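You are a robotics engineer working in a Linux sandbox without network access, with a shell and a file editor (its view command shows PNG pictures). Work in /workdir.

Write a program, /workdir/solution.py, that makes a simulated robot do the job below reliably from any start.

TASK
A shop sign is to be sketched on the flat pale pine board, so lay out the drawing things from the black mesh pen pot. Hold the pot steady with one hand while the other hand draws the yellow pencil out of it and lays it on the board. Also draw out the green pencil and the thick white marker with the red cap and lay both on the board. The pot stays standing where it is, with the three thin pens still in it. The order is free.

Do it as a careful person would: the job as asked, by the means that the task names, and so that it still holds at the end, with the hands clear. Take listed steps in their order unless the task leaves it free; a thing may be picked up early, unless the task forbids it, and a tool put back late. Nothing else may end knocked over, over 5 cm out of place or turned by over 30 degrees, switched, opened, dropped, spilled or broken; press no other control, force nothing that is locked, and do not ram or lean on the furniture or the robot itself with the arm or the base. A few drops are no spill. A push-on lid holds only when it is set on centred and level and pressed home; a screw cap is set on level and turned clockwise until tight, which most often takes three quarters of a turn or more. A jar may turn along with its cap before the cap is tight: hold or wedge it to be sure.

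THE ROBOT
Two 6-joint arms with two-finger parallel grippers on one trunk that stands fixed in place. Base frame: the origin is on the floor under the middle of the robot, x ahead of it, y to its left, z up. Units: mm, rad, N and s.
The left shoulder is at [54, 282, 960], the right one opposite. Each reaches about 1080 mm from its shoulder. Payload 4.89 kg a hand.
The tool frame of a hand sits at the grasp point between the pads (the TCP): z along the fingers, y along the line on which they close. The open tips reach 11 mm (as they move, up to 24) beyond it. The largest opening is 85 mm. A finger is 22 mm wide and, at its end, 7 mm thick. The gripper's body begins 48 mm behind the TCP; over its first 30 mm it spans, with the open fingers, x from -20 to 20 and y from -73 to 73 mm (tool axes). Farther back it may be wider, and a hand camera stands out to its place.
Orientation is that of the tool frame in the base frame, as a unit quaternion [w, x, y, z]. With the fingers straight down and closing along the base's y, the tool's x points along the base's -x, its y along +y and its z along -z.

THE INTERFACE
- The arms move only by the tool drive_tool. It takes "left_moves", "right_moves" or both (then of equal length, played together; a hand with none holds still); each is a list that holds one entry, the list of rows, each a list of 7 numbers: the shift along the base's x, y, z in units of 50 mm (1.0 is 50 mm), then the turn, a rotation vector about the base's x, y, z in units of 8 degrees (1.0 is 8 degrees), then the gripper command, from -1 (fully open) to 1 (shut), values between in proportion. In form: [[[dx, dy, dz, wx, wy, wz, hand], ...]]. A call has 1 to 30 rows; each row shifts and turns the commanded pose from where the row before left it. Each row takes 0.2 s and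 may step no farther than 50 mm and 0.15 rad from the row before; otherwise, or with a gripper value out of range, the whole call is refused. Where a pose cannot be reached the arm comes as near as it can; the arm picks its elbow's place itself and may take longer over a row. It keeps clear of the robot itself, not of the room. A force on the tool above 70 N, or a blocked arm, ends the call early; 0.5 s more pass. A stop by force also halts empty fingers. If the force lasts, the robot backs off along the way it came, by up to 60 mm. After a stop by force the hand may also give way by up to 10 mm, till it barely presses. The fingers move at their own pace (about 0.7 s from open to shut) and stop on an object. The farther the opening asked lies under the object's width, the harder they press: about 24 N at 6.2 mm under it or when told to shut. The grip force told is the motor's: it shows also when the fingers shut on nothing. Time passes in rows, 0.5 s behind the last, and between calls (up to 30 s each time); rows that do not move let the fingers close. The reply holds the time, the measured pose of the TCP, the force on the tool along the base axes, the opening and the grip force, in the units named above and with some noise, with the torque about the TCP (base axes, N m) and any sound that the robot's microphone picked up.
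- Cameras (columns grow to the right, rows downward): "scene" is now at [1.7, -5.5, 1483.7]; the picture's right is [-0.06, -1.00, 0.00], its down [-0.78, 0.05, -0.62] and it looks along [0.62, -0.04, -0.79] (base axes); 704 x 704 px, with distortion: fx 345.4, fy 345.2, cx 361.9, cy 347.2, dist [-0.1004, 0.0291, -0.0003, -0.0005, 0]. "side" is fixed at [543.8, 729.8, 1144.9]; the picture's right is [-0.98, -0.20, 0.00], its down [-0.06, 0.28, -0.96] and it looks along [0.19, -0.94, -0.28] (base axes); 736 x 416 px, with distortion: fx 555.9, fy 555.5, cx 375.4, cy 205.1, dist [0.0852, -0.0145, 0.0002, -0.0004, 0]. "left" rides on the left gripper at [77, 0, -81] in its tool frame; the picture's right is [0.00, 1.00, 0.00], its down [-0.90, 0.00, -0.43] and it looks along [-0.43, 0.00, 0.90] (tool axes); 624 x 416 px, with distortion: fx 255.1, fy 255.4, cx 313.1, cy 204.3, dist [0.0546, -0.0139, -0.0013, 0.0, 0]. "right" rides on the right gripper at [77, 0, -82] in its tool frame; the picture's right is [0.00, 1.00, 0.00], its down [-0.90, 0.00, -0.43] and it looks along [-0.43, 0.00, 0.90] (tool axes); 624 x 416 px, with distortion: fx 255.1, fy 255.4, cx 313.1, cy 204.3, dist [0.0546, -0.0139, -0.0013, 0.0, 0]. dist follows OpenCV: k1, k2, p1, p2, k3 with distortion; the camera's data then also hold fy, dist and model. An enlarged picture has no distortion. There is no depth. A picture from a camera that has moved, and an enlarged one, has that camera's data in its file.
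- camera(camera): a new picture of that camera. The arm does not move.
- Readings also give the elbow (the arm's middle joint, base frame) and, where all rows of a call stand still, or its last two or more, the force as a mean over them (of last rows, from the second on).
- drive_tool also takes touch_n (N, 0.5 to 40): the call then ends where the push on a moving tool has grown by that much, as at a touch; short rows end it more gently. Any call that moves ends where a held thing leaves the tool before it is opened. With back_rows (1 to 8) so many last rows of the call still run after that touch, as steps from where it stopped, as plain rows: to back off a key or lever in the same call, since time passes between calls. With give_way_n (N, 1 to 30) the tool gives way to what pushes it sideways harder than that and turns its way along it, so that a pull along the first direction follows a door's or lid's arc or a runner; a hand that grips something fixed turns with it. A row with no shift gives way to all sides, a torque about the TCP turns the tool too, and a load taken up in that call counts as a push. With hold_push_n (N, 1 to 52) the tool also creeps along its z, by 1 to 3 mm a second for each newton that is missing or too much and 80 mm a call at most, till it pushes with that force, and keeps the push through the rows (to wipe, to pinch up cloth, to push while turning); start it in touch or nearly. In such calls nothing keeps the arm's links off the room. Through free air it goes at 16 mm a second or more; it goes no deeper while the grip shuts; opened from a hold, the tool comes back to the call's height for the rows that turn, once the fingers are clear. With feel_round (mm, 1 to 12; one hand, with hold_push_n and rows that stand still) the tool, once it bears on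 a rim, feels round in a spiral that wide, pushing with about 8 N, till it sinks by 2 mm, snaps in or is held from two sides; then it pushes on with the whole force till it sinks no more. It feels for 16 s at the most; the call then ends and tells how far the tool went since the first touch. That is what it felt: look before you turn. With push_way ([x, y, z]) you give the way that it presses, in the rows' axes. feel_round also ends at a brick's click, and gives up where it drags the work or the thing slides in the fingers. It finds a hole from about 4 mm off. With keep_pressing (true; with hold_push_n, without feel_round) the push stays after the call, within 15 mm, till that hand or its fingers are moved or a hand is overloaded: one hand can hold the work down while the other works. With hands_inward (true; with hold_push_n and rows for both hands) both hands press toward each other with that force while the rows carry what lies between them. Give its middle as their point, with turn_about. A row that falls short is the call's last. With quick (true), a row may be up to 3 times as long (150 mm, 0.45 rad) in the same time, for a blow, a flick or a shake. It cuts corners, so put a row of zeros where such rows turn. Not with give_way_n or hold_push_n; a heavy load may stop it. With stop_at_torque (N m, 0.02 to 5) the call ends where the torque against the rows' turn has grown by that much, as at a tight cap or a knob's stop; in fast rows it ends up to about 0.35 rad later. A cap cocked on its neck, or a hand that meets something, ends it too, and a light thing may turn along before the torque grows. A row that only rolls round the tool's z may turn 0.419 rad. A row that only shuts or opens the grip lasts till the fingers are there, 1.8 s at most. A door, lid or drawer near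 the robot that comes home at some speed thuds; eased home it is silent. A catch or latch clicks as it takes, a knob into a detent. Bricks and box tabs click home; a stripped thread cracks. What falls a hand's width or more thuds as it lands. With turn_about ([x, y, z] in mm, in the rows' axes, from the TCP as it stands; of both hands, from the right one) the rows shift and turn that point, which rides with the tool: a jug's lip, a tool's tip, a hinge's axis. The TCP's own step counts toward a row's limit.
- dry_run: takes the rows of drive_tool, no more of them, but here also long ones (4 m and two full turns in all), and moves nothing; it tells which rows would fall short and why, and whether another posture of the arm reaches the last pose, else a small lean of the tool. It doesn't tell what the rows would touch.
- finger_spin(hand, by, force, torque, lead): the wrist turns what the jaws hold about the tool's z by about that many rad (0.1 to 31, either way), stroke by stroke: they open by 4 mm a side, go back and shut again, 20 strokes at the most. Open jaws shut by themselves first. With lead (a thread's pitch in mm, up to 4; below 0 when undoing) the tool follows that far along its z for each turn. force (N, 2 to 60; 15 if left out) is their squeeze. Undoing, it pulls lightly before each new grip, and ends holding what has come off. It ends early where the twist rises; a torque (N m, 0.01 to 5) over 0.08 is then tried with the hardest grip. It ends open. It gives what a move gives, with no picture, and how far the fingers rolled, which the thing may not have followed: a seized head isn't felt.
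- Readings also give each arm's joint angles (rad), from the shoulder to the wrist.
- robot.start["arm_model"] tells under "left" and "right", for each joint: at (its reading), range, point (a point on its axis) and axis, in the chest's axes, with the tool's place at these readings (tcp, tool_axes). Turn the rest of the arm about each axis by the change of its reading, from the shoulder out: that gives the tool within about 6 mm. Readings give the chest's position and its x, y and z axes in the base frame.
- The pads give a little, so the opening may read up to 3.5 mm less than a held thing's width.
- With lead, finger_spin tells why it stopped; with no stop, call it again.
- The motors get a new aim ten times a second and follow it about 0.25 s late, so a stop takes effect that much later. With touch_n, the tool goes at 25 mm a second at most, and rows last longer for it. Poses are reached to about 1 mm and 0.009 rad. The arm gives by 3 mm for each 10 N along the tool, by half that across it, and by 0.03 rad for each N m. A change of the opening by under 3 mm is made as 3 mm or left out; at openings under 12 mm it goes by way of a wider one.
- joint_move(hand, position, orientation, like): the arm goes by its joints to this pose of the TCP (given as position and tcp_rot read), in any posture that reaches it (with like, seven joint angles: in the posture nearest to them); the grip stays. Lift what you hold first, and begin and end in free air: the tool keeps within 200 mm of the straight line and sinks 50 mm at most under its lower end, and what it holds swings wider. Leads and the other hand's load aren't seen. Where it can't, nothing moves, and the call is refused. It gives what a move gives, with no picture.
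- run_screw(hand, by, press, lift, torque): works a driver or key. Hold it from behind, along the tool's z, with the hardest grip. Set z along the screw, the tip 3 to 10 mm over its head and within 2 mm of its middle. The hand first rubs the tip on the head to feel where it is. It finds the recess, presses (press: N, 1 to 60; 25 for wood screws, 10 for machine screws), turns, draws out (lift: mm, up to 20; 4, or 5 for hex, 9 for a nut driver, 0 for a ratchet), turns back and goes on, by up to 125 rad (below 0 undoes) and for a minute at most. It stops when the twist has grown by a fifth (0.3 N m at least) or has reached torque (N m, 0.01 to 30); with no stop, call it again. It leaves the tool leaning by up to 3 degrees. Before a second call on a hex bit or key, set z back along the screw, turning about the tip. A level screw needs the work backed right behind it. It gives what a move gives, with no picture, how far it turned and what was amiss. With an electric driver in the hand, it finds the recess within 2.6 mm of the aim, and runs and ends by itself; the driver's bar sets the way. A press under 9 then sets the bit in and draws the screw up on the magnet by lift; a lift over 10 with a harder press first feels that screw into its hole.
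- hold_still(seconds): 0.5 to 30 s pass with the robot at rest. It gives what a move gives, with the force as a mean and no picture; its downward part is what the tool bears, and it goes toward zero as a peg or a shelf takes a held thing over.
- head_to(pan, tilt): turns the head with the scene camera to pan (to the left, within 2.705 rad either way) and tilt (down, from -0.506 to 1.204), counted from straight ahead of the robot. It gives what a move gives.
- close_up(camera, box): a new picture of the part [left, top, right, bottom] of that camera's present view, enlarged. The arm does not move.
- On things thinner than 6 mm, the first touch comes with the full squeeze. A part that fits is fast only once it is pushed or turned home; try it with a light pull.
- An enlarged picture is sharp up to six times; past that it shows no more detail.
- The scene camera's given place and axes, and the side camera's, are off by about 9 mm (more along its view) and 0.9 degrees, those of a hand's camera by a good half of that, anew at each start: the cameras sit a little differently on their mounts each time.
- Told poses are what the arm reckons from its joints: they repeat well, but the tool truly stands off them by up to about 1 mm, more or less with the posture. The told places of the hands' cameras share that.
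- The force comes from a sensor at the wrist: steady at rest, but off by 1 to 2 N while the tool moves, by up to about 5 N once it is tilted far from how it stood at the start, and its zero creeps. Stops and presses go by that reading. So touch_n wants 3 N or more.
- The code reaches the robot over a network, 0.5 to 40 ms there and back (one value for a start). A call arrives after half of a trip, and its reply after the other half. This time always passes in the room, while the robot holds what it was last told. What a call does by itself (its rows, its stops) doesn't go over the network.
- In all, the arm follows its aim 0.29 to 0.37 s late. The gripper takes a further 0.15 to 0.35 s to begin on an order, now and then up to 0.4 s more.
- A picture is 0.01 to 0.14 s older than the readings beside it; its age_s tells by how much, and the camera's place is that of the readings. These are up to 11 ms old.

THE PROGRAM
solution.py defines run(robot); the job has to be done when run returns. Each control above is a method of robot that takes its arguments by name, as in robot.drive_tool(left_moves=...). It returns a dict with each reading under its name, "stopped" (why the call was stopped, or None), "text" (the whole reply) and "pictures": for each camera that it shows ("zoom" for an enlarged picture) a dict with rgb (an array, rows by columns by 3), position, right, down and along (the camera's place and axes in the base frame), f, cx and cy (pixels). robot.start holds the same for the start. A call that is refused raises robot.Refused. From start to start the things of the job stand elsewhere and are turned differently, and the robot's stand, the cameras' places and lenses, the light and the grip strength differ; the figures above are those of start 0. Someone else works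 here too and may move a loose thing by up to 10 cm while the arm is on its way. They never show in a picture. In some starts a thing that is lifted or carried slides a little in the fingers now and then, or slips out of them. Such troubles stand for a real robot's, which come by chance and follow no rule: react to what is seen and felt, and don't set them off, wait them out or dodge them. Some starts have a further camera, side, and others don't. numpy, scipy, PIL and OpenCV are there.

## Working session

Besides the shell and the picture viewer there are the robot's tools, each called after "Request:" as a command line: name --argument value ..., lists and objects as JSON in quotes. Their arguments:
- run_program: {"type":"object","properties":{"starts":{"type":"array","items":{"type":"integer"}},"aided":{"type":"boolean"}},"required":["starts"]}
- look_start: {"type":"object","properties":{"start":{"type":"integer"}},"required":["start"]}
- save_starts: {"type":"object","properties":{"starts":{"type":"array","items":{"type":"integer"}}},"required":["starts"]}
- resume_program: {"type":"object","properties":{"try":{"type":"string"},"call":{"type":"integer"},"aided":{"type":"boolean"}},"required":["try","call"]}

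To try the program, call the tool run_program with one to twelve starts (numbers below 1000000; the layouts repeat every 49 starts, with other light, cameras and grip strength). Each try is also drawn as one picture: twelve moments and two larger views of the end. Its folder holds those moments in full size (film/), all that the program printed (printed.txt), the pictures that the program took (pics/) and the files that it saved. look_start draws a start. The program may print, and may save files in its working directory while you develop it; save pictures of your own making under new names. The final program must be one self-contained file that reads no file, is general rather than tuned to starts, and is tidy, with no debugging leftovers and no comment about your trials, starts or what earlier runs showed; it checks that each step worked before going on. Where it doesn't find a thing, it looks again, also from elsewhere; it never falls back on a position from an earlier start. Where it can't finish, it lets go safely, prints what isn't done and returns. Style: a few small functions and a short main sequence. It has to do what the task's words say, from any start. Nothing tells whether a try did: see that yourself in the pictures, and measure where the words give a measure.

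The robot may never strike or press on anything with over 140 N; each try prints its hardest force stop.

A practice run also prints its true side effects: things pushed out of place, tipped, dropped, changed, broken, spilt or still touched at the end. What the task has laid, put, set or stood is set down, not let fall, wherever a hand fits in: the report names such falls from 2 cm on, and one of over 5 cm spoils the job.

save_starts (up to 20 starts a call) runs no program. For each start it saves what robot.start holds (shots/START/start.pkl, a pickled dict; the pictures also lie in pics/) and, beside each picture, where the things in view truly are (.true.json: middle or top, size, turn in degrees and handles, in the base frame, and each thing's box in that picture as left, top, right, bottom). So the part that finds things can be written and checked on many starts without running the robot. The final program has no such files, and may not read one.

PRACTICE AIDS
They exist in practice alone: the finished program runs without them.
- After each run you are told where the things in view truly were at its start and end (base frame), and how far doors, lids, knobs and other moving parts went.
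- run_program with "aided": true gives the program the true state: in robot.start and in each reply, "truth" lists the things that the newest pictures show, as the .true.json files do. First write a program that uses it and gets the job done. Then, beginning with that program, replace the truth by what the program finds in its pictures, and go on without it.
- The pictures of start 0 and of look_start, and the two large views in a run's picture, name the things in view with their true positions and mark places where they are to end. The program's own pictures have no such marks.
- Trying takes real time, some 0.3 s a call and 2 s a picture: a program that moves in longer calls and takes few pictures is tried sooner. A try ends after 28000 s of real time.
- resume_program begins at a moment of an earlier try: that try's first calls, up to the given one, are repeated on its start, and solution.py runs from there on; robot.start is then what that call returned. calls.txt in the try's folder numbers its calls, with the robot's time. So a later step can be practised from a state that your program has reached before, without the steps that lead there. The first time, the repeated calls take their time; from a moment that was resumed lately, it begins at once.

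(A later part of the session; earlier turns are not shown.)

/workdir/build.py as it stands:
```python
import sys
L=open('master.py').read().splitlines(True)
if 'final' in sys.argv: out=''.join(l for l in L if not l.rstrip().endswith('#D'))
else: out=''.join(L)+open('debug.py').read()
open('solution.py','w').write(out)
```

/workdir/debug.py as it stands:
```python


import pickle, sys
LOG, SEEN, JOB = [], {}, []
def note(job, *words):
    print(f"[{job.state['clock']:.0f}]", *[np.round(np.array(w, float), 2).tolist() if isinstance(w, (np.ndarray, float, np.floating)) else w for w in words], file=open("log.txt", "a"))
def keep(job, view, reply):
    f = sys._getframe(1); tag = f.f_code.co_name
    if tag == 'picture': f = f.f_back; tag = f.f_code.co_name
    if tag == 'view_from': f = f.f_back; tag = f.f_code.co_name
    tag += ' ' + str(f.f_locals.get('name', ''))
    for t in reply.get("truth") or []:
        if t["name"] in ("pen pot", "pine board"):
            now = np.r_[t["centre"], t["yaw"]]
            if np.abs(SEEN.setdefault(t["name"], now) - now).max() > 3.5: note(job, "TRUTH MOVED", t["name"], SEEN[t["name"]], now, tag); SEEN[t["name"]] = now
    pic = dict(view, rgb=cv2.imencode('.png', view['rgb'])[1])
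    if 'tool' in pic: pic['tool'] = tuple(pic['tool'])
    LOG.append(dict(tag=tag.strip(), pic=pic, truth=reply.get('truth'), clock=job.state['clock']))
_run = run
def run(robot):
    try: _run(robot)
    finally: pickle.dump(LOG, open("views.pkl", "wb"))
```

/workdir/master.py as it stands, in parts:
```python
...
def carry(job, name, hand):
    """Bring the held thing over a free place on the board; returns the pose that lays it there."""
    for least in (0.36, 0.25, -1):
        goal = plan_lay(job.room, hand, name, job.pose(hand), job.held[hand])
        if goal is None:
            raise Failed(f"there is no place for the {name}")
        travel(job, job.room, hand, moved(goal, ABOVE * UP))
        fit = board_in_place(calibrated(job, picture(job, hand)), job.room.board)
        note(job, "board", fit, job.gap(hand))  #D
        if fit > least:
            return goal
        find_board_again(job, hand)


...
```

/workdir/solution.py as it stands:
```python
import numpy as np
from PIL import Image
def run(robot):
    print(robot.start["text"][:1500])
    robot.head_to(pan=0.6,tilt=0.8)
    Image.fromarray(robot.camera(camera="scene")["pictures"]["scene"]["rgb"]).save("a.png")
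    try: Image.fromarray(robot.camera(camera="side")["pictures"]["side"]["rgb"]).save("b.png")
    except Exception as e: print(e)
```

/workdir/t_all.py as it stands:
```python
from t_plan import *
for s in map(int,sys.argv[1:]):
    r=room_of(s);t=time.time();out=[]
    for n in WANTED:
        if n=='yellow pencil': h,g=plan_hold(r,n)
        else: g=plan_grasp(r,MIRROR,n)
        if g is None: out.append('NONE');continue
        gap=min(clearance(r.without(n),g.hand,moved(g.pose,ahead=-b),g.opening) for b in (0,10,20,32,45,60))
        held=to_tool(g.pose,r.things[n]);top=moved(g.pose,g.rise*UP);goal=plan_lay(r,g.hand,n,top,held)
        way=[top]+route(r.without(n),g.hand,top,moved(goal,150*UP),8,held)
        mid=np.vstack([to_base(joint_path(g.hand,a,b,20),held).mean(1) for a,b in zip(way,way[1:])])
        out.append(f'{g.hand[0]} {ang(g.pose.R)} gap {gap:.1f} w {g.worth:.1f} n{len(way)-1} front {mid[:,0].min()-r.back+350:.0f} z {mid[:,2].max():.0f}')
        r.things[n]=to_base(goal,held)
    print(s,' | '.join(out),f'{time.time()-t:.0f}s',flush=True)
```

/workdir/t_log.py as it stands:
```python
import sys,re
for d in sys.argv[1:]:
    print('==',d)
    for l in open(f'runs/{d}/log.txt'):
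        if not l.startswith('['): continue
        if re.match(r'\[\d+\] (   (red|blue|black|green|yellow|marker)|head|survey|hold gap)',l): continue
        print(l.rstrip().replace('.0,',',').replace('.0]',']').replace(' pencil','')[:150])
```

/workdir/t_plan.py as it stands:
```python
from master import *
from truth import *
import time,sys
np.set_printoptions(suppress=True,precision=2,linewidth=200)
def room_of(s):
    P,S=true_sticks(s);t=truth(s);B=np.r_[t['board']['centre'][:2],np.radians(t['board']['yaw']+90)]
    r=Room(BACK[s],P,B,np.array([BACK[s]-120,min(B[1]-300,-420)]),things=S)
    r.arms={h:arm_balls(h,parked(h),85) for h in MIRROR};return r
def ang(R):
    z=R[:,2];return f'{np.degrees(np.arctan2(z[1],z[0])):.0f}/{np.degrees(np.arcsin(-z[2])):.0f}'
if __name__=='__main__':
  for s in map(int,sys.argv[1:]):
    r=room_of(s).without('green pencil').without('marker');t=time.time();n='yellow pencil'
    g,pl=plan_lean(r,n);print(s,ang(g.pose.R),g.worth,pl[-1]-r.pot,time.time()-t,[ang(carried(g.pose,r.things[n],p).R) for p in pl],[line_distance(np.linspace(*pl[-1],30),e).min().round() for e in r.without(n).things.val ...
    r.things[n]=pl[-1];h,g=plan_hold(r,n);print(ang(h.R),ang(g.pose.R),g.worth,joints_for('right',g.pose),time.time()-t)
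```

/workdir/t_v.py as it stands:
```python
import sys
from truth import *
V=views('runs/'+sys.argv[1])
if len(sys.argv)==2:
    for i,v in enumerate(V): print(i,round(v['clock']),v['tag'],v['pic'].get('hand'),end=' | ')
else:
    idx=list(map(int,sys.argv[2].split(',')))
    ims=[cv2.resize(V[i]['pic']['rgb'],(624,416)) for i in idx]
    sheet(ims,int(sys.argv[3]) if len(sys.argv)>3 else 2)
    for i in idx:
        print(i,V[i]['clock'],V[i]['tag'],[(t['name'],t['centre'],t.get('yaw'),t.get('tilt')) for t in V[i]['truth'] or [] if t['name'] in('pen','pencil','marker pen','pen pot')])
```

```bash
cd /workdir && sed -i 's/for least in (0.36, 0.25, -1)/for least in (0.45, 0.3, -1)/' master.py && (timeout 570 python3 t_all.py $(seq 48 -2 0) > a0.txt & timeout 570 python3 t_all.py $(seq 47 -2 0) > a1.txt; wait); sort -n a0.txt a1.txt | sed 's/ z [0-9]*//g; s/ front / f/g; s/gap //g'
```

```text
0 l -15/30 12.6 w 14.0 n1 f177 | r 35/46 12.1 w 13.1 n2 f69 | l -25/26 8.0 w 10.8 n2 f123 12s
1 r 40/30 12.6 w 14.0 n2 f190 | r -20/54 12.0 w 12.8 n2 f116 | r 30/26 8.0 w 10.8 n2 f153 10s
2 r 95/30 12.6 w 14.0 n1 f84 | r 85/42 13.4 w 12.7 n3 f91 | r 85/26 8.0 w 10.8 n2 f71 16s
3 l -35/34 11.8 w 13.7 n1 f104 | r 100/30 9.2 w 13.2 n2 f45 | l -40/30 7.7 w 10.8 n2 f100 16s
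4 l 5/46 10.8 w 12.8 n1 f136 | r 15/30 8.7 w 12.8 n2 f244 | l 25/62 12.1 w 9.2 n1 f190 7s
5 l -105/38 11.6 w 13.0 n1 f88 | r 20/30 11.0 w 13.7 n2 f26 | r 45/62 12.2 w 9.3 n1 f67 18s
6 r -10/50 11.7 w 13.0 n1 f100 | r 95/62 12.3 w 13.0 n2 f40 | r 10/62 12.6 w 9.4 n1 f70 17s
7 l 40/42 14.6 w 12.7 n2 f211 | r 25/30 11.4 w 13.8 n2 f101 | l 70/62 11.7 w 8.7 n2 f156 11s
8 r 110/30 12.8 w 14.0 n2 f153 | r 95/42 13.2 w 12.7 n2 f91 | r 100/30 7.7 w 10.8 n1 f133 13s
9 l -100/30 12.8 w 14.0 n2 f82 | r 55/30 11.6 w 13.9 n2 f60 | l -110/30 7.7 w 10.8 n2 f88 28s
10 l -35/50 11.9 w 13.0 n1 f130 | r 85/50 12.5 w 12.7 n2 f122 | l -15/62 12.1 w 9.2 n1 f126 12s
11 l -105/30 12.8 w 14.0 n3 f61 | r 50/30 11.6 w 13.9 n2 f79 | l -110/14 8.2 w 10.4 n3 f-18 14s
12 l -30/50 12.3 w 13.0 n2 f102 | r 40/50 13.4 w 12.8 n2 f110 | l -50/62 12.2 w 9.3 n2 f151 6s
13 r 30/30 12.1 w 14.0 n2 f117 | r 15/42 13.3 w 12.7 n2 f188 | r 15/34 8.1 w 10.8 n3 f173 10s
14 l -50/30 12.1 w 14.0 n1 f156 | r 65/34 11.5 w 13.1 n2 f184 | l -60/14 9.9 w 10.8 n2 f181 20s
15 l -20/50 11.8 w 13.0 n1 f137 | r 80/46 14.0 w 12.7 n2 f94 | l 0/62 13.0 w 9.5 n1 f128 10s
16 r -5/42 10.3 w 12.8 n1 f171 | r 75/62 12.3 w 13.1 n2 f117 | r 0/62 13.0 w 9.5 n1 f144 9s
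17 l -110/30 9.8 w 13.3 n3 f-11 | r 25/30 11.4 w 13.8 n2 f63 | r 75/62 12.2 w 9.3 n2 f102 23s
18 l -30/30 12.3 w 14.0 n1 f171 | r 15/34 14.9 w 11.7 n2 f59 | l -40/18 9.6 w 10.8 n2 f115 5s
19 l -110/30 11.7 w 13.9 n2 f97 | r 40/30 11.6 w 13.9 n2 f79 | l 85/62 13.0 w 9.5 n2 f114 25s
20 r 30/30 12.8 w 14.0 n1 f158 | r 80/46 12.2 w 13.1 n2 f98 | r 20/30 7.7 w 10.8 n1 f177 13s
21 r 95/30 12.6 w 14.0 n2 f130 | r 85/42 13.4 w 12.7 n2 f124 | r 85/26 8.0 w 10.8 n2 f117 13s
22 l -30/30 12.6 w 14.0 n2 f156 | r 20/46 12.1 w 13.1 n2 f193 | l -40/26 8.0 w 10.8 n2 f185 15s
23 r -40/50 11.7 w 13.0 n1 f194 | r 70/50 13.6 w 12.9 n3 f176 | l -20/34 5.5 w 8.3 n1 f188 10s
24 r -5/50 11.8 w 13.0 n1 f112 | r 100/62 12.4 w 13.1 n2 f50 | r 15/62 13.0 w 9.5 n1 f83 14s
25 l 0/50 11.9 w 13.0 n1 f231 | r -5/30 10.8 w 13.6 n2 f137 | l 20/62 12.5 w 9.4 n1 f184 11s
26 r 45/30 12.6 w 14.0 n2 f70 | r 95/46 12.1 w 13.1 n3 f117 | r 35/26 8.0 w 10.8 n2 f83 24s
27 l -110/30 10.9 w 13.7 n3 f83 | r 35/30 11.7 w 13.9 n2 f42 | r 80/34 8.9 w 9.0 n2 f79 25s
28 l -85/30 9.6 w 13.3 n3 f49 | r 50/30 11.7 w 13.9 n2 f189 | l -70/62 7.1 w 9.4 n3 f117 18s
29 l -110/34 11.3 w 13.1 n3 f32 | r 5/30 11.3 w 13.8 n2 f91 | r 50/62 12.2 w 9.3 n1 f133 23s
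30 l -95/30 11.1 w 13.1 n2 f73 | r 20/30 11.7 w 13.9 n2 f153 | l -100/62 7.1 w 9.4 n3 f9 18s
31 r 85/30 12.1 w 14.0 n2 f163 | r 70/42 13.3 w 12.7 n2 f55 | r 70/34 8.1 w 10.8 n2 f109 13s
32 l -65/30 12.8 w 14.0 n2 f76 | NONE | l -75/30 7.7 w 10.8 n2 f137 3s
33 l 110/30 10.4 w 13.5 n1 f152 | r 85/42 13.1 w 12.7 n2 f128 | l 110/34 8.1 w 10.8 n1 f128 10s
34 l -90/30 9.2 w 13.2 n2 f81 | r 30/30 11.4 w 13.8 n2 f162 | l -90/62 6.7 w 9.3 n3 f52 17s
35 l -60/34 10.5 w 12.9 n2 f62 | r 35/30 11.6 w 13.9 n2 f131 | l -55/58 2.5 w 5.7 n2 f115 13s
36 l -15/30 12.6 w 14.0 n1 f127 | r 35/46 12.1 w 13.1 n2 f207 | l -25/26 8.0 w 10.8 n2 f168 16s
37 r 15/30 11.4 w 12.2 n1 f160 | r 60/50 7.8 w 11.3 n2 f166 | l -15/58 11.0 w 9.0 n1 f216 4s
38 l -80/30 11.1 w 13.1 n2 f119 | r 35/30 11.7 w 13.9 n2 f163 | l 80/62 12.5 w 9.4 n2 f132 15s
39 r 40/30 12.6 w 14.0 n2 f66 | r 90/46 12.1 w 13.1 n3 f102 | r 30/26 8.0 w 10.8 n2 f81 19s
40 l -110/38 11.6 w 13.0 n3 f90 | r 15/30 10.8 w 13.6 n2 f39 | r 35/62 12.1 w 9.2 n1 f79 17s
41 l -90/30 12.6 w 14.0 n1 f137 | r 60/30 11.2 w 13.8 n2 f87 | l -100/18 10.4 w 10.7 n2 f72 13s
42 l 65/42 10.7 w 13.1 n2 f50 | NONE | l 55/38 5.5 w 10.6 n2 f100 2s
43 l 5/38 12.1 w 12.7 n2 f112 | r 40/30 11.7 w 13.9 n2 f224 | l -40/46 -0.1 w 2.8 n1 f168 7s
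44 l -85/30 12.1 w 14.0 n3 f13 | r 65/30 11.6 w 13.9 n2 f123 | l -95/14 9.9 w 10.8 n3 f57 27s
45 l -40/34 14.2 w 12.8 n2 f165 | r 45/30 11.6 w 13.9 n2 f143 | l -40/50 1.2 w 4.3 n2 f154 7s
46 r 30/30 12.8 w 14.0 n2 f109 | r 80/46 12.2 w 13.1 n2 f49 | r 20/30 7.7 w 10.8 n3 f117 23s
47 l -100/38 11.6 w 13.0 n3 f66 | r 5/26 11.4 w 13.7 n2 f124 | r 45/62 12.1 w 9.2 n2 f165 18s
48 l -25/26 5.9 w 10.0 n1 f108 | r 10/30 11.6 w 13.9 n2 f204 | r 55/34 4.1 w 8.9 n2 f163 8s
```

```bash
cd /workdir && python3 build.py && python3 -c "import solution"
```

```text
(no output)
```

Request:
run_program --starts '[12,14,15,16,19,20,21,22,24,25,35,86]' --aided true

```text
start 12: the program ran to its end; ended at 287 s after 134 calls; force stops 0; side effects: none; picture: runs/017_start12/film.png
truly, at the start (base frame, mm): pen pot middle [913.0, 123.0, 784.0], turned 37.0 degrees; pencil middle [909.0, 154.0, 824.0], turned -82.0 degrees; pine board middle [794.0, -144.0, 745.0], turned 4.0 degrees; pencil middle [917.0, 91.0, 824.0], turned 99.0 degrees; marker pen middle [899.0, 114.0, 806.0], turned 144.0 degrees; table easel middle [858.0, -570.0, 938.0], turned -138.0 degrees
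truly, at the end (base frame, mm): pen pot middle [913.0, 121.0, 784.0], turned 36.0 degrees; pencil middle [738.0, -153.0, 759.0], turned 78.0 degrees; pine board middle [794.0, -144.0, 745.0], turned 4.0 degrees; pencil middle [851.0, -139.0, 759.0], turned -87.0 degrees; marker pen middle [811.0, -142.0, 763.0], turned -86.0 degrees; table easel middle [858.0, -570.0, 938.0], turned -138.0 degrees
Done: both pencils and the marker lie on the board.

start 14: the program ran to its end; ended at 578 s after 237 calls; force stops 0; side effects: none; picture: runs/017_start14/film.png
truly, at the start (base frame, mm): pen pot middle [798.0, 129.0, 784.0], turned -124.0 degrees; pencil middle [812.0, 100.0, 824.0], turned 117.0 degrees; pine board middle [873.0, -116.0, 745.0], turned -8.0 degrees; pencil middle [784.0, 157.0, 824.0], turned -62.0 degrees; marker pen middle [809.0, 141.0, 806.0], turned -18.0 degrees; pen middle [769.0, 130.0, 810.0], turned -4.0 degrees; pen middle [781.0, 106.0, 810.0], turned 58.0 degrees; pen middle [826.0, 126.0, 810.0], turned 172.0 degrees; earring card middle [956.0, 470.0, 1306.0], turned -90.0 degrees
truly, at the end (base frame, mm): pen pot middle [797.0, 128.0, 784.0], turned -125.0 degrees; pencil middle [848.0, -111.0, 759.0], turned -92.0 degrees; pine board middle [873.0, -116.0, 745.0], turned -8.0 degrees; pencil middle [815.0, -109.0, 759.0], turned 81.0 degrees; marker pen middle [882.0, -119.0, 765.0], turned -99.0 degrees; table easel middle [858.0, -470.0, 938.0], turned -138.0 degrees; dust cloth middle [468.0, -759.0, 756.0], its own corners [[629.0, -820.0, 736.0], [450.0, -809.0, 736.0], [300.0, -709.0, 736.0], [521.0, -701.0, 738.0]], 20% lying open
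Looking again: the thing slipped out of the left hand
Looking again: the fingers did not close on the yellow pencil alone
Looking again: nothing that is left to do is in reach
Looking again: nothing that is left to do is in reach
Done: both pencils and the marker lie on the board.

start 15: the program ran to its end; ended at 287 s after 134 calls; force stops 0; side effects: none; picture: runs/017_start15/film.png
truly, at the start (base frame, mm): pen pot middle [820.0, 266.0, 784.0], turned 89.0 degrees; pencil middle [793.0, 282.0, 824.0], turned -30.0 degrees; pine board middle [706.0, -174.0, 745.0], turned 81.0 degrees; pencil middle [848.0, 250.0, 824.0], turned 151.0 degrees; marker pen middle [818.0, 249.0, 806.0], turned -164.0 degrees; pen middle [795.0, 253.0, 810.0], turned 25.0 degrees; pen middle [821.0, 294.0, 810.0], turned -89.0 degrees; pen middle [845.0, 281.0, 810.0], turned -151.0 degrees; earring card middle [906.0, 420.0, 1306.0], turned -90.0 degrees; table easel middle [808.0, -520.0, 938.0], turned -138.0 degrees
truly, at the end (base frame, mm): pen pot middle [821.0, 266.0, 784.0], turned 89.0 degrees; pencil middle [700.0, -233.0, 759.0], turned -9.0 degrees; pine board middle [706.0, -174.0, 745.0], turned 81.0 degrees; pencil middle [716.0, -123.0, 759.0], turned -9.0 degrees; marker pen middle [708.0, -175.0, 763.0], turned -9.0 degrees; table easel middle [808.0, -520.0, 938.0], turned -138.0 degrees
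Done: both pencils and the marker lie on the board.

start 16: the program ran to its end; ended at 278 s after 131 calls; force stops 0; side effects: none; picture: runs/017_start16/film.png
truly, at the start (base frame, mm): pen pot middle [913.0, 40.0, 784.0], turned 89.0 degrees; pencil middle [885.0, 56.0, 824.0], turned -30.0 degrees; pine board middle [772.0, -185.0, 745.0], turned 61.0 degrees; pencil middle [941.0, 24.0, 824.0], turned 151.0 degrees; marker pen middle [911.0, 23.0, 806.0], turned -164.0 degrees; table easel middle [858.0, -570.0, 938.0], turned -138.0 degrees; pen middle [914.0, 68.0, 810.0], turned -89.0 degrees; pen middle [888.0, 27.0, 810.0], turned 25.0 degrees; pen middle [938.0, 55.0, 810.0], turned -151.0 degrees
truly, at the end (base frame, mm): pen pot middle [913.0, 39.0, 784.0], turned 89.0 degrees; pencil middle [740.0, -236.0, 759.0], turned -28.0 degrees; pine board middle [772.0, -185.0, 745.0], turned 61.0 degrees; pencil middle [794.0, -136.0, 759.0], turned -28.0 degrees; marker pen middle [767.0, -186.0, 763.0], turned -28.0 degrees; table easel middle [858.0, -570.0, 938.0], turned -138.0 degrees
Done: both pencils and the marker lie on the board.

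start 19: the program ran to its end; ended at 298 s after 134 calls; force stops 0; side effects: none; picture: runs/017_start19/film.png
truly, at the start (base frame, mm): pen pot middle [676.0, 173.0, 784.0], turned 174.0 degrees; pencil middle [658.0, 147.0, 824.0], turned 55.0 degrees; pine board middle [734.0, -90.0, 745.0], turned -145.0 degrees; pencil middle [694.0, 199.0, 824.0], turned -124.0 degrees; marker pen middle [692.0, 169.0, 806.0], turned -79.0 degrees; pen middle [663.0, 198.0, 810.0], turned -66.0 degrees; pen middle [648.0, 176.0, 810.0], turned -4.0 degrees; pen middle [687.0, 147.0, 810.0], turned 110.0 degrees; table easel middle [808.0, -470.0, 938.0], turned -138.0 degrees
truly, at the end (base frame, mm): pen pot middle [675.0, 171.0, 784.0], turned 174.0 degrees; pencil middle [688.0, -121.0, 759.0], turned -57.0 degrees; pine board middle [734.0, -90.0, 745.0], turned -145.0 degrees; pencil middle [783.0, -60.0, 759.0], turned -57.0 degrees; marker pen middle [736.0, -92.0, 764.0], turned -57.0 degrees; table easel middle [808.0, -470.0, 938.0], turned -138.0 degrees; pen middle [662.0, 196.0, 809.0], turned -63.0 degrees; dust cloth middle [418.0, -759.0, 756.0], its own corners [[579.0, -820.0, 736.0], [400.0, -809.0, 736.0], [250.0, -709.0, 736.0], [471.0, -701.0, 738.0]], 20% lying open; pen middle [647.0, 173.0, 810.0], turned 6.0 degrees
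Done: both pencils and the marker lie on the board.

start 20: the program ran to its end; ended at 286 s after 133 calls; force stops 0; side effects: none; picture: runs/017_start20/film.png
truly, at the start (base frame, mm): pen pot middle [766.0, 67.0, 784.0], turned -41.0 degrees; pencil middle [796.0, 77.0, 824.0], turned -160.0 degrees; pine board middle [794.0, -155.0, 745.0], turned -80.0 degrees; pencil middle [736.0, 56.0, 824.0], turned 21.0 degrees; marker pen middle [755.0, 79.0, 806.0], turned 66.0 degrees; pen middle [772.0, 94.0, 810.0], turned -105.0 degrees; pen middle [762.0, 38.0, 810.0], turned 79.0 degrees; pen middle [787.0, 48.0, 810.0], turned 141.0 degrees; table easel middle [808.0, -520.0, 938.0], turned -138.0 degrees; earring card middle [906.0, 420.0, 1306.0], turned -90.0 degrees; earring card middle [906.0, 540.0, 1306.0], turned -90.0 degrees
truly, at the end (base frame, mm): pen pot middle [766.0, 66.0, 784.0], turned -41.0 degrees; pencil middle [801.0, -209.0, 759.0], turned 18.0 degrees; pine board middle [794.0, -155.0, 745.0], turned -80.0 degrees; pencil middle [782.0, -97.0, 759.0], turned 2.0 degrees; marker pen middle [790.0, -141.0, 765.0], turned 1.0 degrees; table easel middle [808.0, -520.0, 938.0], turned -138.0 degrees
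Done: both pencils and the marker lie on the board.

start 21: the program ran to its end; ended at 278 s after 132 calls; force stops 0; side effects: none; picture: runs/017_start21/film.png
truly, at the start (base frame, mm): pen pot middle [711.0, 305.0, 784.0], turned 23.0 degrees; pencil middle [715.0, 336.0, 824.0], turned -96.0 degrees; pine board middle [754.0, -78.0, 745.0], turned -158.0 degrees; pencil middle [708.0, 273.0, 824.0], turned 85.0 degrees; marker pen middle [695.0, 300.0, 806.0], turned 130.0 degrees; pen middle [689.0, 322.0, 810.0], turned -41.0 degrees; pen middle [737.0, 315.0, 810.0], turned -155.0 degrees; pen middle [735.0, 288.0, 810.0], turned 143.0 degrees
truly, at the end (base frame, mm): pen pot middle [712.0, 305.0, 784.0], turned 24.0 degrees; pencil middle [701.0, -97.0, 759.0], turned -68.0 degrees; pine board middle [754.0, -78.0, 745.0], turned -158.0 degrees; pencil middle [808.0, -55.0, 759.0], turned -68.0 degrees; marker pen middle [754.0, -77.0, 765.0], turned -68.0 degrees; table easel middle [808.0, -470.0, 938.0], turned -138.0 degrees; pen middle [690.0, 323.0, 810.0], turned -44.0 degrees; pen middle [738.0, 316.0, 810.0], turned -150.0 degrees; pen middle [736.0, 289.0, 809.0], turned 144.0 degrees; dust cloth middle [418.0, -759.0, 756.0], its own corners [[579.0, -820.0, 736.0], [400.0, -809.0, 736.0], [250.0, -709.0, 736.0], [471.0, -701.0, 738.0]], 20% lying open
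Done: both pencils and the marker lie on the board.

start 22: the program ran to its end; ended at 294 s after 133 calls; force stops 0; side effects: none; picture: runs/017_start22/film.png
truly, at the start (base frame, mm): pen pot middle [758.0, 122.0, 784.0], turned -102.0 degrees; pencil middle [782.0, 100.0, 824.0], turned 139.0 degrees; pine board middle [773.0, -118.0, 745.0], turned 88.0 degrees; pencil middle [734.0, 143.0, 824.0], turned -40.0 degrees; marker pen middle [764.0, 137.0, 806.0], turned 4.0 degrees; pen middle [731.0, 112.0, 810.0], turned 18.0 degrees; pen middle [751.0, 94.0, 810.0], turned 80.0 degrees; pen middle [785.0, 130.0, 810.0], turned -166.0 degrees; table easel middle [808.0, -470.0, 938.0], turned -138.0 degrees
truly, at the end (base frame, mm): pen pot middle [758.0, 122.0, 784.0], turned -102.0 degrees; pencil middle [772.0, -172.0, 759.0], turned 0.0 degrees; pine board middle [773.0, -118.0, 745.0], turned 88.0 degrees; pencil middle [774.0, -58.0, 759.0], turned 0.0 degrees; marker pen middle [774.0, -117.0, 765.0], turned 0.0 degrees; table easel middle [808.0, -470.0, 938.0], turned -138.0 degrees; dust cloth middle [418.0, -759.0, 756.0], its own corners [[579.0, -820.0, 736.0], [400.0, -809.0, 736.0], [250.0, -709.0, 736.0], [471.0, -701.0, 738.0]], 20% lying open
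Done: both pencils and the marker lie on the board.

start 24: the program ran to its end; ended at 367 s after 167 calls; force stops 0; side effects: none; picture: runs/017_start24/film.png
truly, at the start (base frame, mm): pen pot middle [659.0, 216.0, 784.0], turned 104.0 degrees; pencil middle [628.0, 225.0, 824.0], turned -15.0 degrees; pine board middle [750.0, -56.0, 745.0], turned -85.0 degrees; pencil middle [690.0, 207.0, 824.0], turned 166.0 degrees; marker pen middle [661.0, 199.0, 806.0], turned -150.0 degrees; pen middle [653.0, 243.0, 810.0], turned -74.0 degrees; pen middle [679.0, 236.0, 810.0], turned -136.0 degrees; earring card middle [906.0, 420.0, 1306.0], turned -90.0 degrees; pen middle [638.0, 197.0, 810.0], turned 40.0 degrees; earring card middle [906.0, 540.0, 1306.0], turned -90.0 degrees
truly, at the end (base frame, mm): pen pot middle [661.0, 216.0, 784.0], turned 104.0 degrees; pencil middle [752.0, -112.0, 759.0], turned 4.0 degrees; pine board middle [750.0, -56.0, 745.0], turned -85.0 degrees; pencil middle [746.0, 0.0, 759.0], turned 4.0 degrees; marker pen middle [746.0, -54.0, 763.0], turned 5.0 degrees; table easel middle [808.0, -520.0, 938.0], turned -138.0 degrees; pen middle [653.0, 243.0, 810.0], turned -64.0 degrees; pen middle [680.0, 237.0, 809.0], turned -136.0 degrees; pen middle [640.0, 197.0, 810.0], turned 40.0 degrees
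Looking again: the yellow pencil is not seen where it was
Done: both pencils and the marker lie on the board.

start 25: the program ran to its end; ended at 331 s after 154 calls; force stops 0; side effects: none; picture: runs/017_start25/film.png
truly, at the start (base frame, mm): pen pot middle [875.0, 181.0, 784.0], turned 110.0 degrees; pencil middle [843.0, 186.0, 824.0], turned -9.0 degrees; pine board middle [812.0, -122.0, 745.0], turned 32.0 degrees; pencil middle [907.0, 176.0, 824.0], turned 173.0 degrees; marker pen middle [879.0, 165.0, 806.0], turned -143.0 degrees; earring card middle [956.0, 420.0, 1306.0], turned -90.0 degrees; earring card middle [956.0, 540.0, 1306.0], turned -90.0 degrees
truly, at the end (base frame, mm): pen pot middle [875.0, 181.0, 784.0], turned 110.0 degrees; pencil middle [761.0, -151.0, 759.0], turned -59.0 degrees; pine board middle [812.0, -122.0, 745.0], turned 32.0 degrees; pencil middle [858.0, -95.0, 759.0], turned -59.0 degrees; marker pen middle [812.0, -123.0, 763.0], turned -60.0 degrees; table easel middle [858.0, -520.0, 938.0], turned -138.0 degrees
Looking again: the marker is not seen where it was
Done: both pencils and the marker lie on the board.

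start 35: the program ran to its end; ended at 286 s after 137 calls; force stops 0; side effects: none; picture: runs/017_start35/film.png
truly, at the start (base frame, mm): pen pot middle [849.0, 192.0, 784.0], turned 171.0 degrees; pencil middle [829.0, 167.0, 824.0], turned 52.0 degrees; pine board middle [813.0, -107.0, 745.0], turned -18.0 degrees; pencil middle [869.0, 217.0, 824.0], turned -127.0 degrees; marker pen middle [865.0, 187.0, 806.0], turned -82.0 degrees; pen middle [838.0, 218.0, 810.0], turned -69.0 degrees; pen middle [821.0, 197.0, 810.0], turned -7.0 degrees; earring card middle [906.0, 420.0, 1306.0], turned -90.0 degrees; earring card middle [906.0, 540.0, 1306.0], turned -90.0 degrees; pen middle [859.0, 165.0, 810.0], turned 107.0 degrees; table easel middle [808.0, -520.0, 938.0], turned -138.0 degrees
truly, at the end (base frame, mm): pen pot middle [848.0, 191.0, 784.0], turned 170.0 degrees; pencil middle [872.0, -124.0, 759.0], turned -102.0 degrees; pine board middle [813.0, -107.0, 745.0], turned -18.0 degrees; pencil middle [762.0, -95.0, 759.0], turned 73.0 degrees; marker pen middle [826.0, -107.0, 763.0], turned -101.0 degrees; table easel middle [808.0, -520.0, 938.0], turned -138.0 degrees
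Done: both pencils and the marker lie on the board.

start 86: the program ran to its end; ended at 279 s after 139 calls; force stops 0; side effects: none; picture: runs/017_start86/film.png
truly, at the start (base frame, mm): pen pot middle [887.0, 201.0, 784.0], turned 76.0 degrees; pencil middle [864.0, 223.0, 824.0], turned -43.0 degrees; pine board middle [794.0, -78.0, 745.0], turned 173.0 degrees; pencil middle [910.0, 179.0, 824.0], turned 138.0 degrees; marker pen middle [881.0, 185.0, 806.0], turned -177.0 degrees; table easel middle [808.0, -470.0, 938.0], turned -138.0 degrees; pen middle [860.0, 194.0, 810.0], turned 12.0 degrees; pen middle [895.0, 228.0, 810.0], turned -102.0 degrees; earring card middle [906.0, 470.0, 1306.0], turned -90.0 degrees; pen middle [914.0, 210.0, 810.0], turned -164.0 degrees
truly, at the end (base frame, mm): pen pot middle [888.0, 201.0, 784.0], turned 76.0 degrees; pencil middle [852.0, -85.0, 759.0], turned -82.0 degrees; pine board middle [794.0, -78.0, 745.0], turned 173.0 degrees; pencil middle [741.0, -73.0, 759.0], turned -97.0 degrees; marker pen middle [797.0, -79.0, 763.0], turned -89.0 degrees; table easel middle [808.0, -470.0, 938.0], turned -138.0 degrees; dust cloth middle [418.0, -759.0, 756.0], its own corners [[579.0, -820.0, 736.0], [400.0, -809.0, 736.0], [250.0, -709.0, 736.0], [471.0, -701.0, 738.0]], 20% lying open
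Done: both pencils and the marker lie on the board.
```

```bash
cd /workdir && grep -v -E "head|hold gap" runs/017_start14/log.txt | grep '^\[' | sed 's/\.0\([],]\)/\1/g' | cut -c1-130 | sed -n '1,90p'; python3 t_log.py 017_start24 017_start25 | grep -E "==|aim|FAIL"; python3 t_v.py 017_start14 | tr '|' '\n' | grep -v -E "take_views|wide" | tr '\n' '|'; grep -h -E "STOP|TRUTH|more|again" runs/017_*/log.txt | cut -c1-120
```

```text
[34] survey [-5.83, -3.55, -4.26, 0] [-6.72, -9.25, 7.11, 0] [798.41, 129.46, 735] 0.53 [873.26, -117.03, 1.42] 0.96 5
[34]    green pencil 0.37 [[790, 146, 738], [778, 169, 908]]
[34]    yellow pencil 0.32 [[809, 112, 738], [817, 91, 909]]
[34]    marker 0.45 [[809, 144, 738], [809, 140, 873]]
[34]    red pen 0.41 [[779, 130, 738], [760, 132, 879]]
[34]    blue pen 0.3 [[790, 115, 738], [778, 99, 879]]
[34]    black pen 0.52 [[827, 134, 738], [831, 126, 880]]
[34] plan green pencil left [773.69, 175.3, 877.11] [0.45, -0.78, -0.44] 14.02 None
[43] aim green pencil left 0.74 -0.25
[49] gap 7.1 25.9 [-1.6, 0.4, 1.1]
[60] STOP left stopped in row 26 (left hand): the held thing left the tool; the commanded pose is now the
[60] FAILED the thing slipped out of the left hand
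[100] survey [-5.64, -3.55, -4.59, 0] [-6.78, -9.27, 6.93, 0] [798.38, 129.7, 735] 0.51 [873.2, -117.08, 1.42] 0.96 5
[100]    green pencil 0.0 [[808, 111, 738], [817, 91, 909]]
[100]    yellow pencil 0.43 [[808, 111, 738], [817, 91, 909]]
[100]    marker 0.46 [[809, 144, 738], [809, 140, 873]]
[100]    red pen 0.41 [[780, 130, 738], [760, 132, 879]]
[100]    blue pen 0.29 [[790, 115, 738], [778, 99, 879]]
[100]    black pen 0.53 [[823, 131, 738], [831, 126, 880]]
[100]    lying green pencil 0.18 [[811, -191, 759], [836, -21, 759]]
[100] plan green pencil right [823.7, -105.82, 779.8] [0, 0, -1] 9.36 None
[110] aim green pencil right 0.65 -0.37
[116] gap 6.4 25.1 [0.4, 0.4, 0.2]
[125] board 0.87 6.4
[130] down -0.19 [-0.1, 0.9, 0] 6.4
[170] survey [-5.44, -3.6, -4.78, 0] [-6.66, -9.39, 6.8, 0] [798.41, 129.48, 735] 0.49 [873.13, -117.18, 1.42] 0.96 5
[170]    green pencil 0.0 [[809, 112, 738], [817, 91, 909]]
[170]    yellow pencil 0.43 [[808, 111, 738], [817, 91, 909]]
[170]    marker 0.46 [[809, 144, 738], [809, 140, 873]]
[170]    red pen 0.43 [[779, 130, 738], [760, 132, 879]]
[170]    blue pen 0.29 [[790, 115, 738], [778, 99, 879]]
[170]    black pen 0.53 [[822, 130, 738], [831, 126, 880]]
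[170]    lying green pencil 0.58 [[830, -23, 759], [803, -193, 759]]
[170] plan yellow pencil right [809.79, 82.63, 886.32] [0.37, 0.78, -0.5] 12.88 [0.47, -0.81, -0.34]
[193] holdpot 0.67 -1.0
[208] aim yellow pencil right 0.19 0.0
[214] gap 0.0 21.1 [3.2, -0.3, 4.7]
[214] FAILED the fingers did not close on the yellow pencil alone
[262] survey [-5.66, -3.55, -4.65, 0] [-6.73, -9.4, 6.62, 0] [797.62, 128.51, 735] 0.49 [873.23, -117.66, 1.41] 0.95 5
[262]    green pencil 0.0 [[800, 160, 738], [797, 64, 881]]
[262]    yellow pencil 0.3 [[789, 160, 738], [797, 65, 881]]
[262]    marker 0.48 [[807, 144, 738], [809, 140, 873]]
[262]    red pen 0.42 [[779, 130, 738], [759, 132, 879]]
[262]    blue pen 0.29 [[789, 113, 738], [779, 96, 879]]
[262]    black pen 0.57 [[819, 127, 738], [798, 86, 872]]
[262]    lying green pencil 0.56 [[830, -23, 759], [803, -193, 759]]
[262] plan marker left [804.76, 151.47, 870.18] [0.27, -0.74, -0.62] 11.91 None
[292] aim marker left 0.6 0.01
[298] gap 16.8 25.7 [-1.7, -0.2, 0.8]
[310] board 0.84 16.8
[315] down 0.94 [-0.1, 0.6, 1.6] 16.8
[356] survey [-5.88, -3.54, -4.38, 0] [-6.8, -9.25, 6.93, 0] [798.17, 128.78, 735] 0.51 [873.35, -116.48, 1.42] 0.96 5
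[356]    green pencil 0.0 [[800, 160, 738], [798, 65, 881]]
[356]    yellow pencil 0.31 [[789, 161, 738], [797, 65, 881]]
[356]    marker 0.01 [[819, 147, 738], [761, 133, 859]]
[356]    red pen 0.43 [[780, 131, 738], [760, 132, 879]]
[356]    blue pen 0.31 [[789, 114, 738], [779, 96, 878]]
[356]    black pen 0.54 [[818, 127, 738], [798, 87, 873]]
[356]    lying green pencil 0.57 [[830, -22, 759], [803, -192, 759]]
[356]    lying marker 0.39 [[871, -182, 764], [897, -50, 764]]
[356] FAILED nothing that is left to do is in reach
[415] survey [-5.85, -3.41, -4.29, 0] [-6.77, -9.34, 7.02, 0] [797.9, 128.92, 735] 0.5 [873.02, -117.2, 1.42] 0.96 5
[415]    green pencil 0.0 [[801, 160, 738], [798, 64, 881]]
[415]    yellow pencil 0.3 [[789, 161, 738], [797, 65, 881]]
[415]    marker 0.01 [[818, 148, 738], [760, 133, 859]]
[415]    red pen 0.42 [[779, 131, 738], [760, 132, 879]]
[415]    blue pen 0.31 [[789, 114, 738], [779, 96, 878]]
[415]    black pen 0.55 [[818, 127, 738], [798, 87, 873]]
[415]    lying green pencil 0.56 [[830, -23, 759], [803, -193, 759]]
[415]    lying marker 0.39 [[870, -183, 764], [897, -51, 764]]
[415] FAILED nothing that is left to do is in reach
[473] survey [-5.81, -3.44, -4.27, 0] [-6.74, -9.34, 7.01, 0] [798.15, 128.6, 735] 0.52 [873.02, -117.07, 1.42] 0.96 5
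[473]    green pencil 0.0 [[799, 159, 738], [798, 64, 881]]
[473]    yellow pencil 0.3 [[789, 160, 738], [797, 65, 881]]
[473]    marker 0.01 [[819, 147, 738], [761, 133, 859]]
[473]    red pen 0.42 [[779, 131, 738], [760, 132, 879]]
[473]    blue pen 0.31 [[790, 114, 738], [779, 96, 878]]
[473]    black pen 0.54 [[818, 127, 738], [798, 87, 873]]
[473]    lying green pencil 0.57 [[830, -22, 759], [803, -192, 759]]
[473]    lying marker 0.39 [[870, -183, 764], [897, -50, 764]]
[473] plan yellow pencil right [786.37, 67.32, 868.25] [0.66, 0.66, -0.37] 1.49 [0.47, -0.81, -0.34]
[489] holdpot 0.65 -1.75
[507] aim yellow pencil right 0.29 -1.08
[513] gap 7.6 25.8 [3.1, 0.5, 6.7]
[524] board 0.75 7.6
[528] down -0.56 [0, 0.7, -1.2] 7.6
[578] survey [-5.9, -3.52, -4.23, 0] [-6.68, -9.36, 6.79, -0] [797.56, 128.41, 735] 0.54 [873.56, -117.1, 1.42] 0.97 5
[578]    green pencil 0.02 [[825, 118, 738], [733, 131, 883]]
[578]    yellow pencil 0.01 [[806, 144, 738], [750, 88, 891]]
[578]    marker 0.02 [[819, 146, 738], [761, 133, 859]]
== 017_start24
[43] aim green left 0.43 -0.21
[139] aim yellow right 0.11 -0.0
[139] FAILED the yellow is not seen where it was
[224] aim yellow right 0.09 0.0
[304] aim marker right 0.24 -1.52
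== 017_start25
[42] aim green left 0.41 0.42
[135] aim yellow right 0.57 0.3
[217] aim marker right 0.13 -0.0
[217] FAILED the marker is not seen where it was
[269] aim marker right 0.13 -0.0
 7 43 aim green pencil left | 8 49 take green pencil left | 16 110 aim green pencil right | 17 116 take green pencil right | 18 125 carry green pencil right | 19 130 lay green pencil right | 27 193 hold_pot left | 28 208 aim yellow pencil right | 29 214 take yellow pencil right | 37 292 aim marker left | 38 298 take marker left | 39 310 carry marker left | 40 315 lay marker left | 62 489 hold_pot left | 63 507 aim yellow pencil right | 64 513 take yellow pencil right | 65 524 carry yellow pencil right | 66 528 lay yellow pencil right | |[60] STOP left stopped in row 26 (left hand): the held thing left the tool; the commanded pose is now the
[245] STOP right stopped in row 8 (right hand): the force on the tool changed by as much as was asked; the 
[325] STOP right stopped in row 8 (right hand): the force on the tool changed by as much as was asked; the 
[326] down more 0.76 [-0.4, -0.1, 4.6]
```

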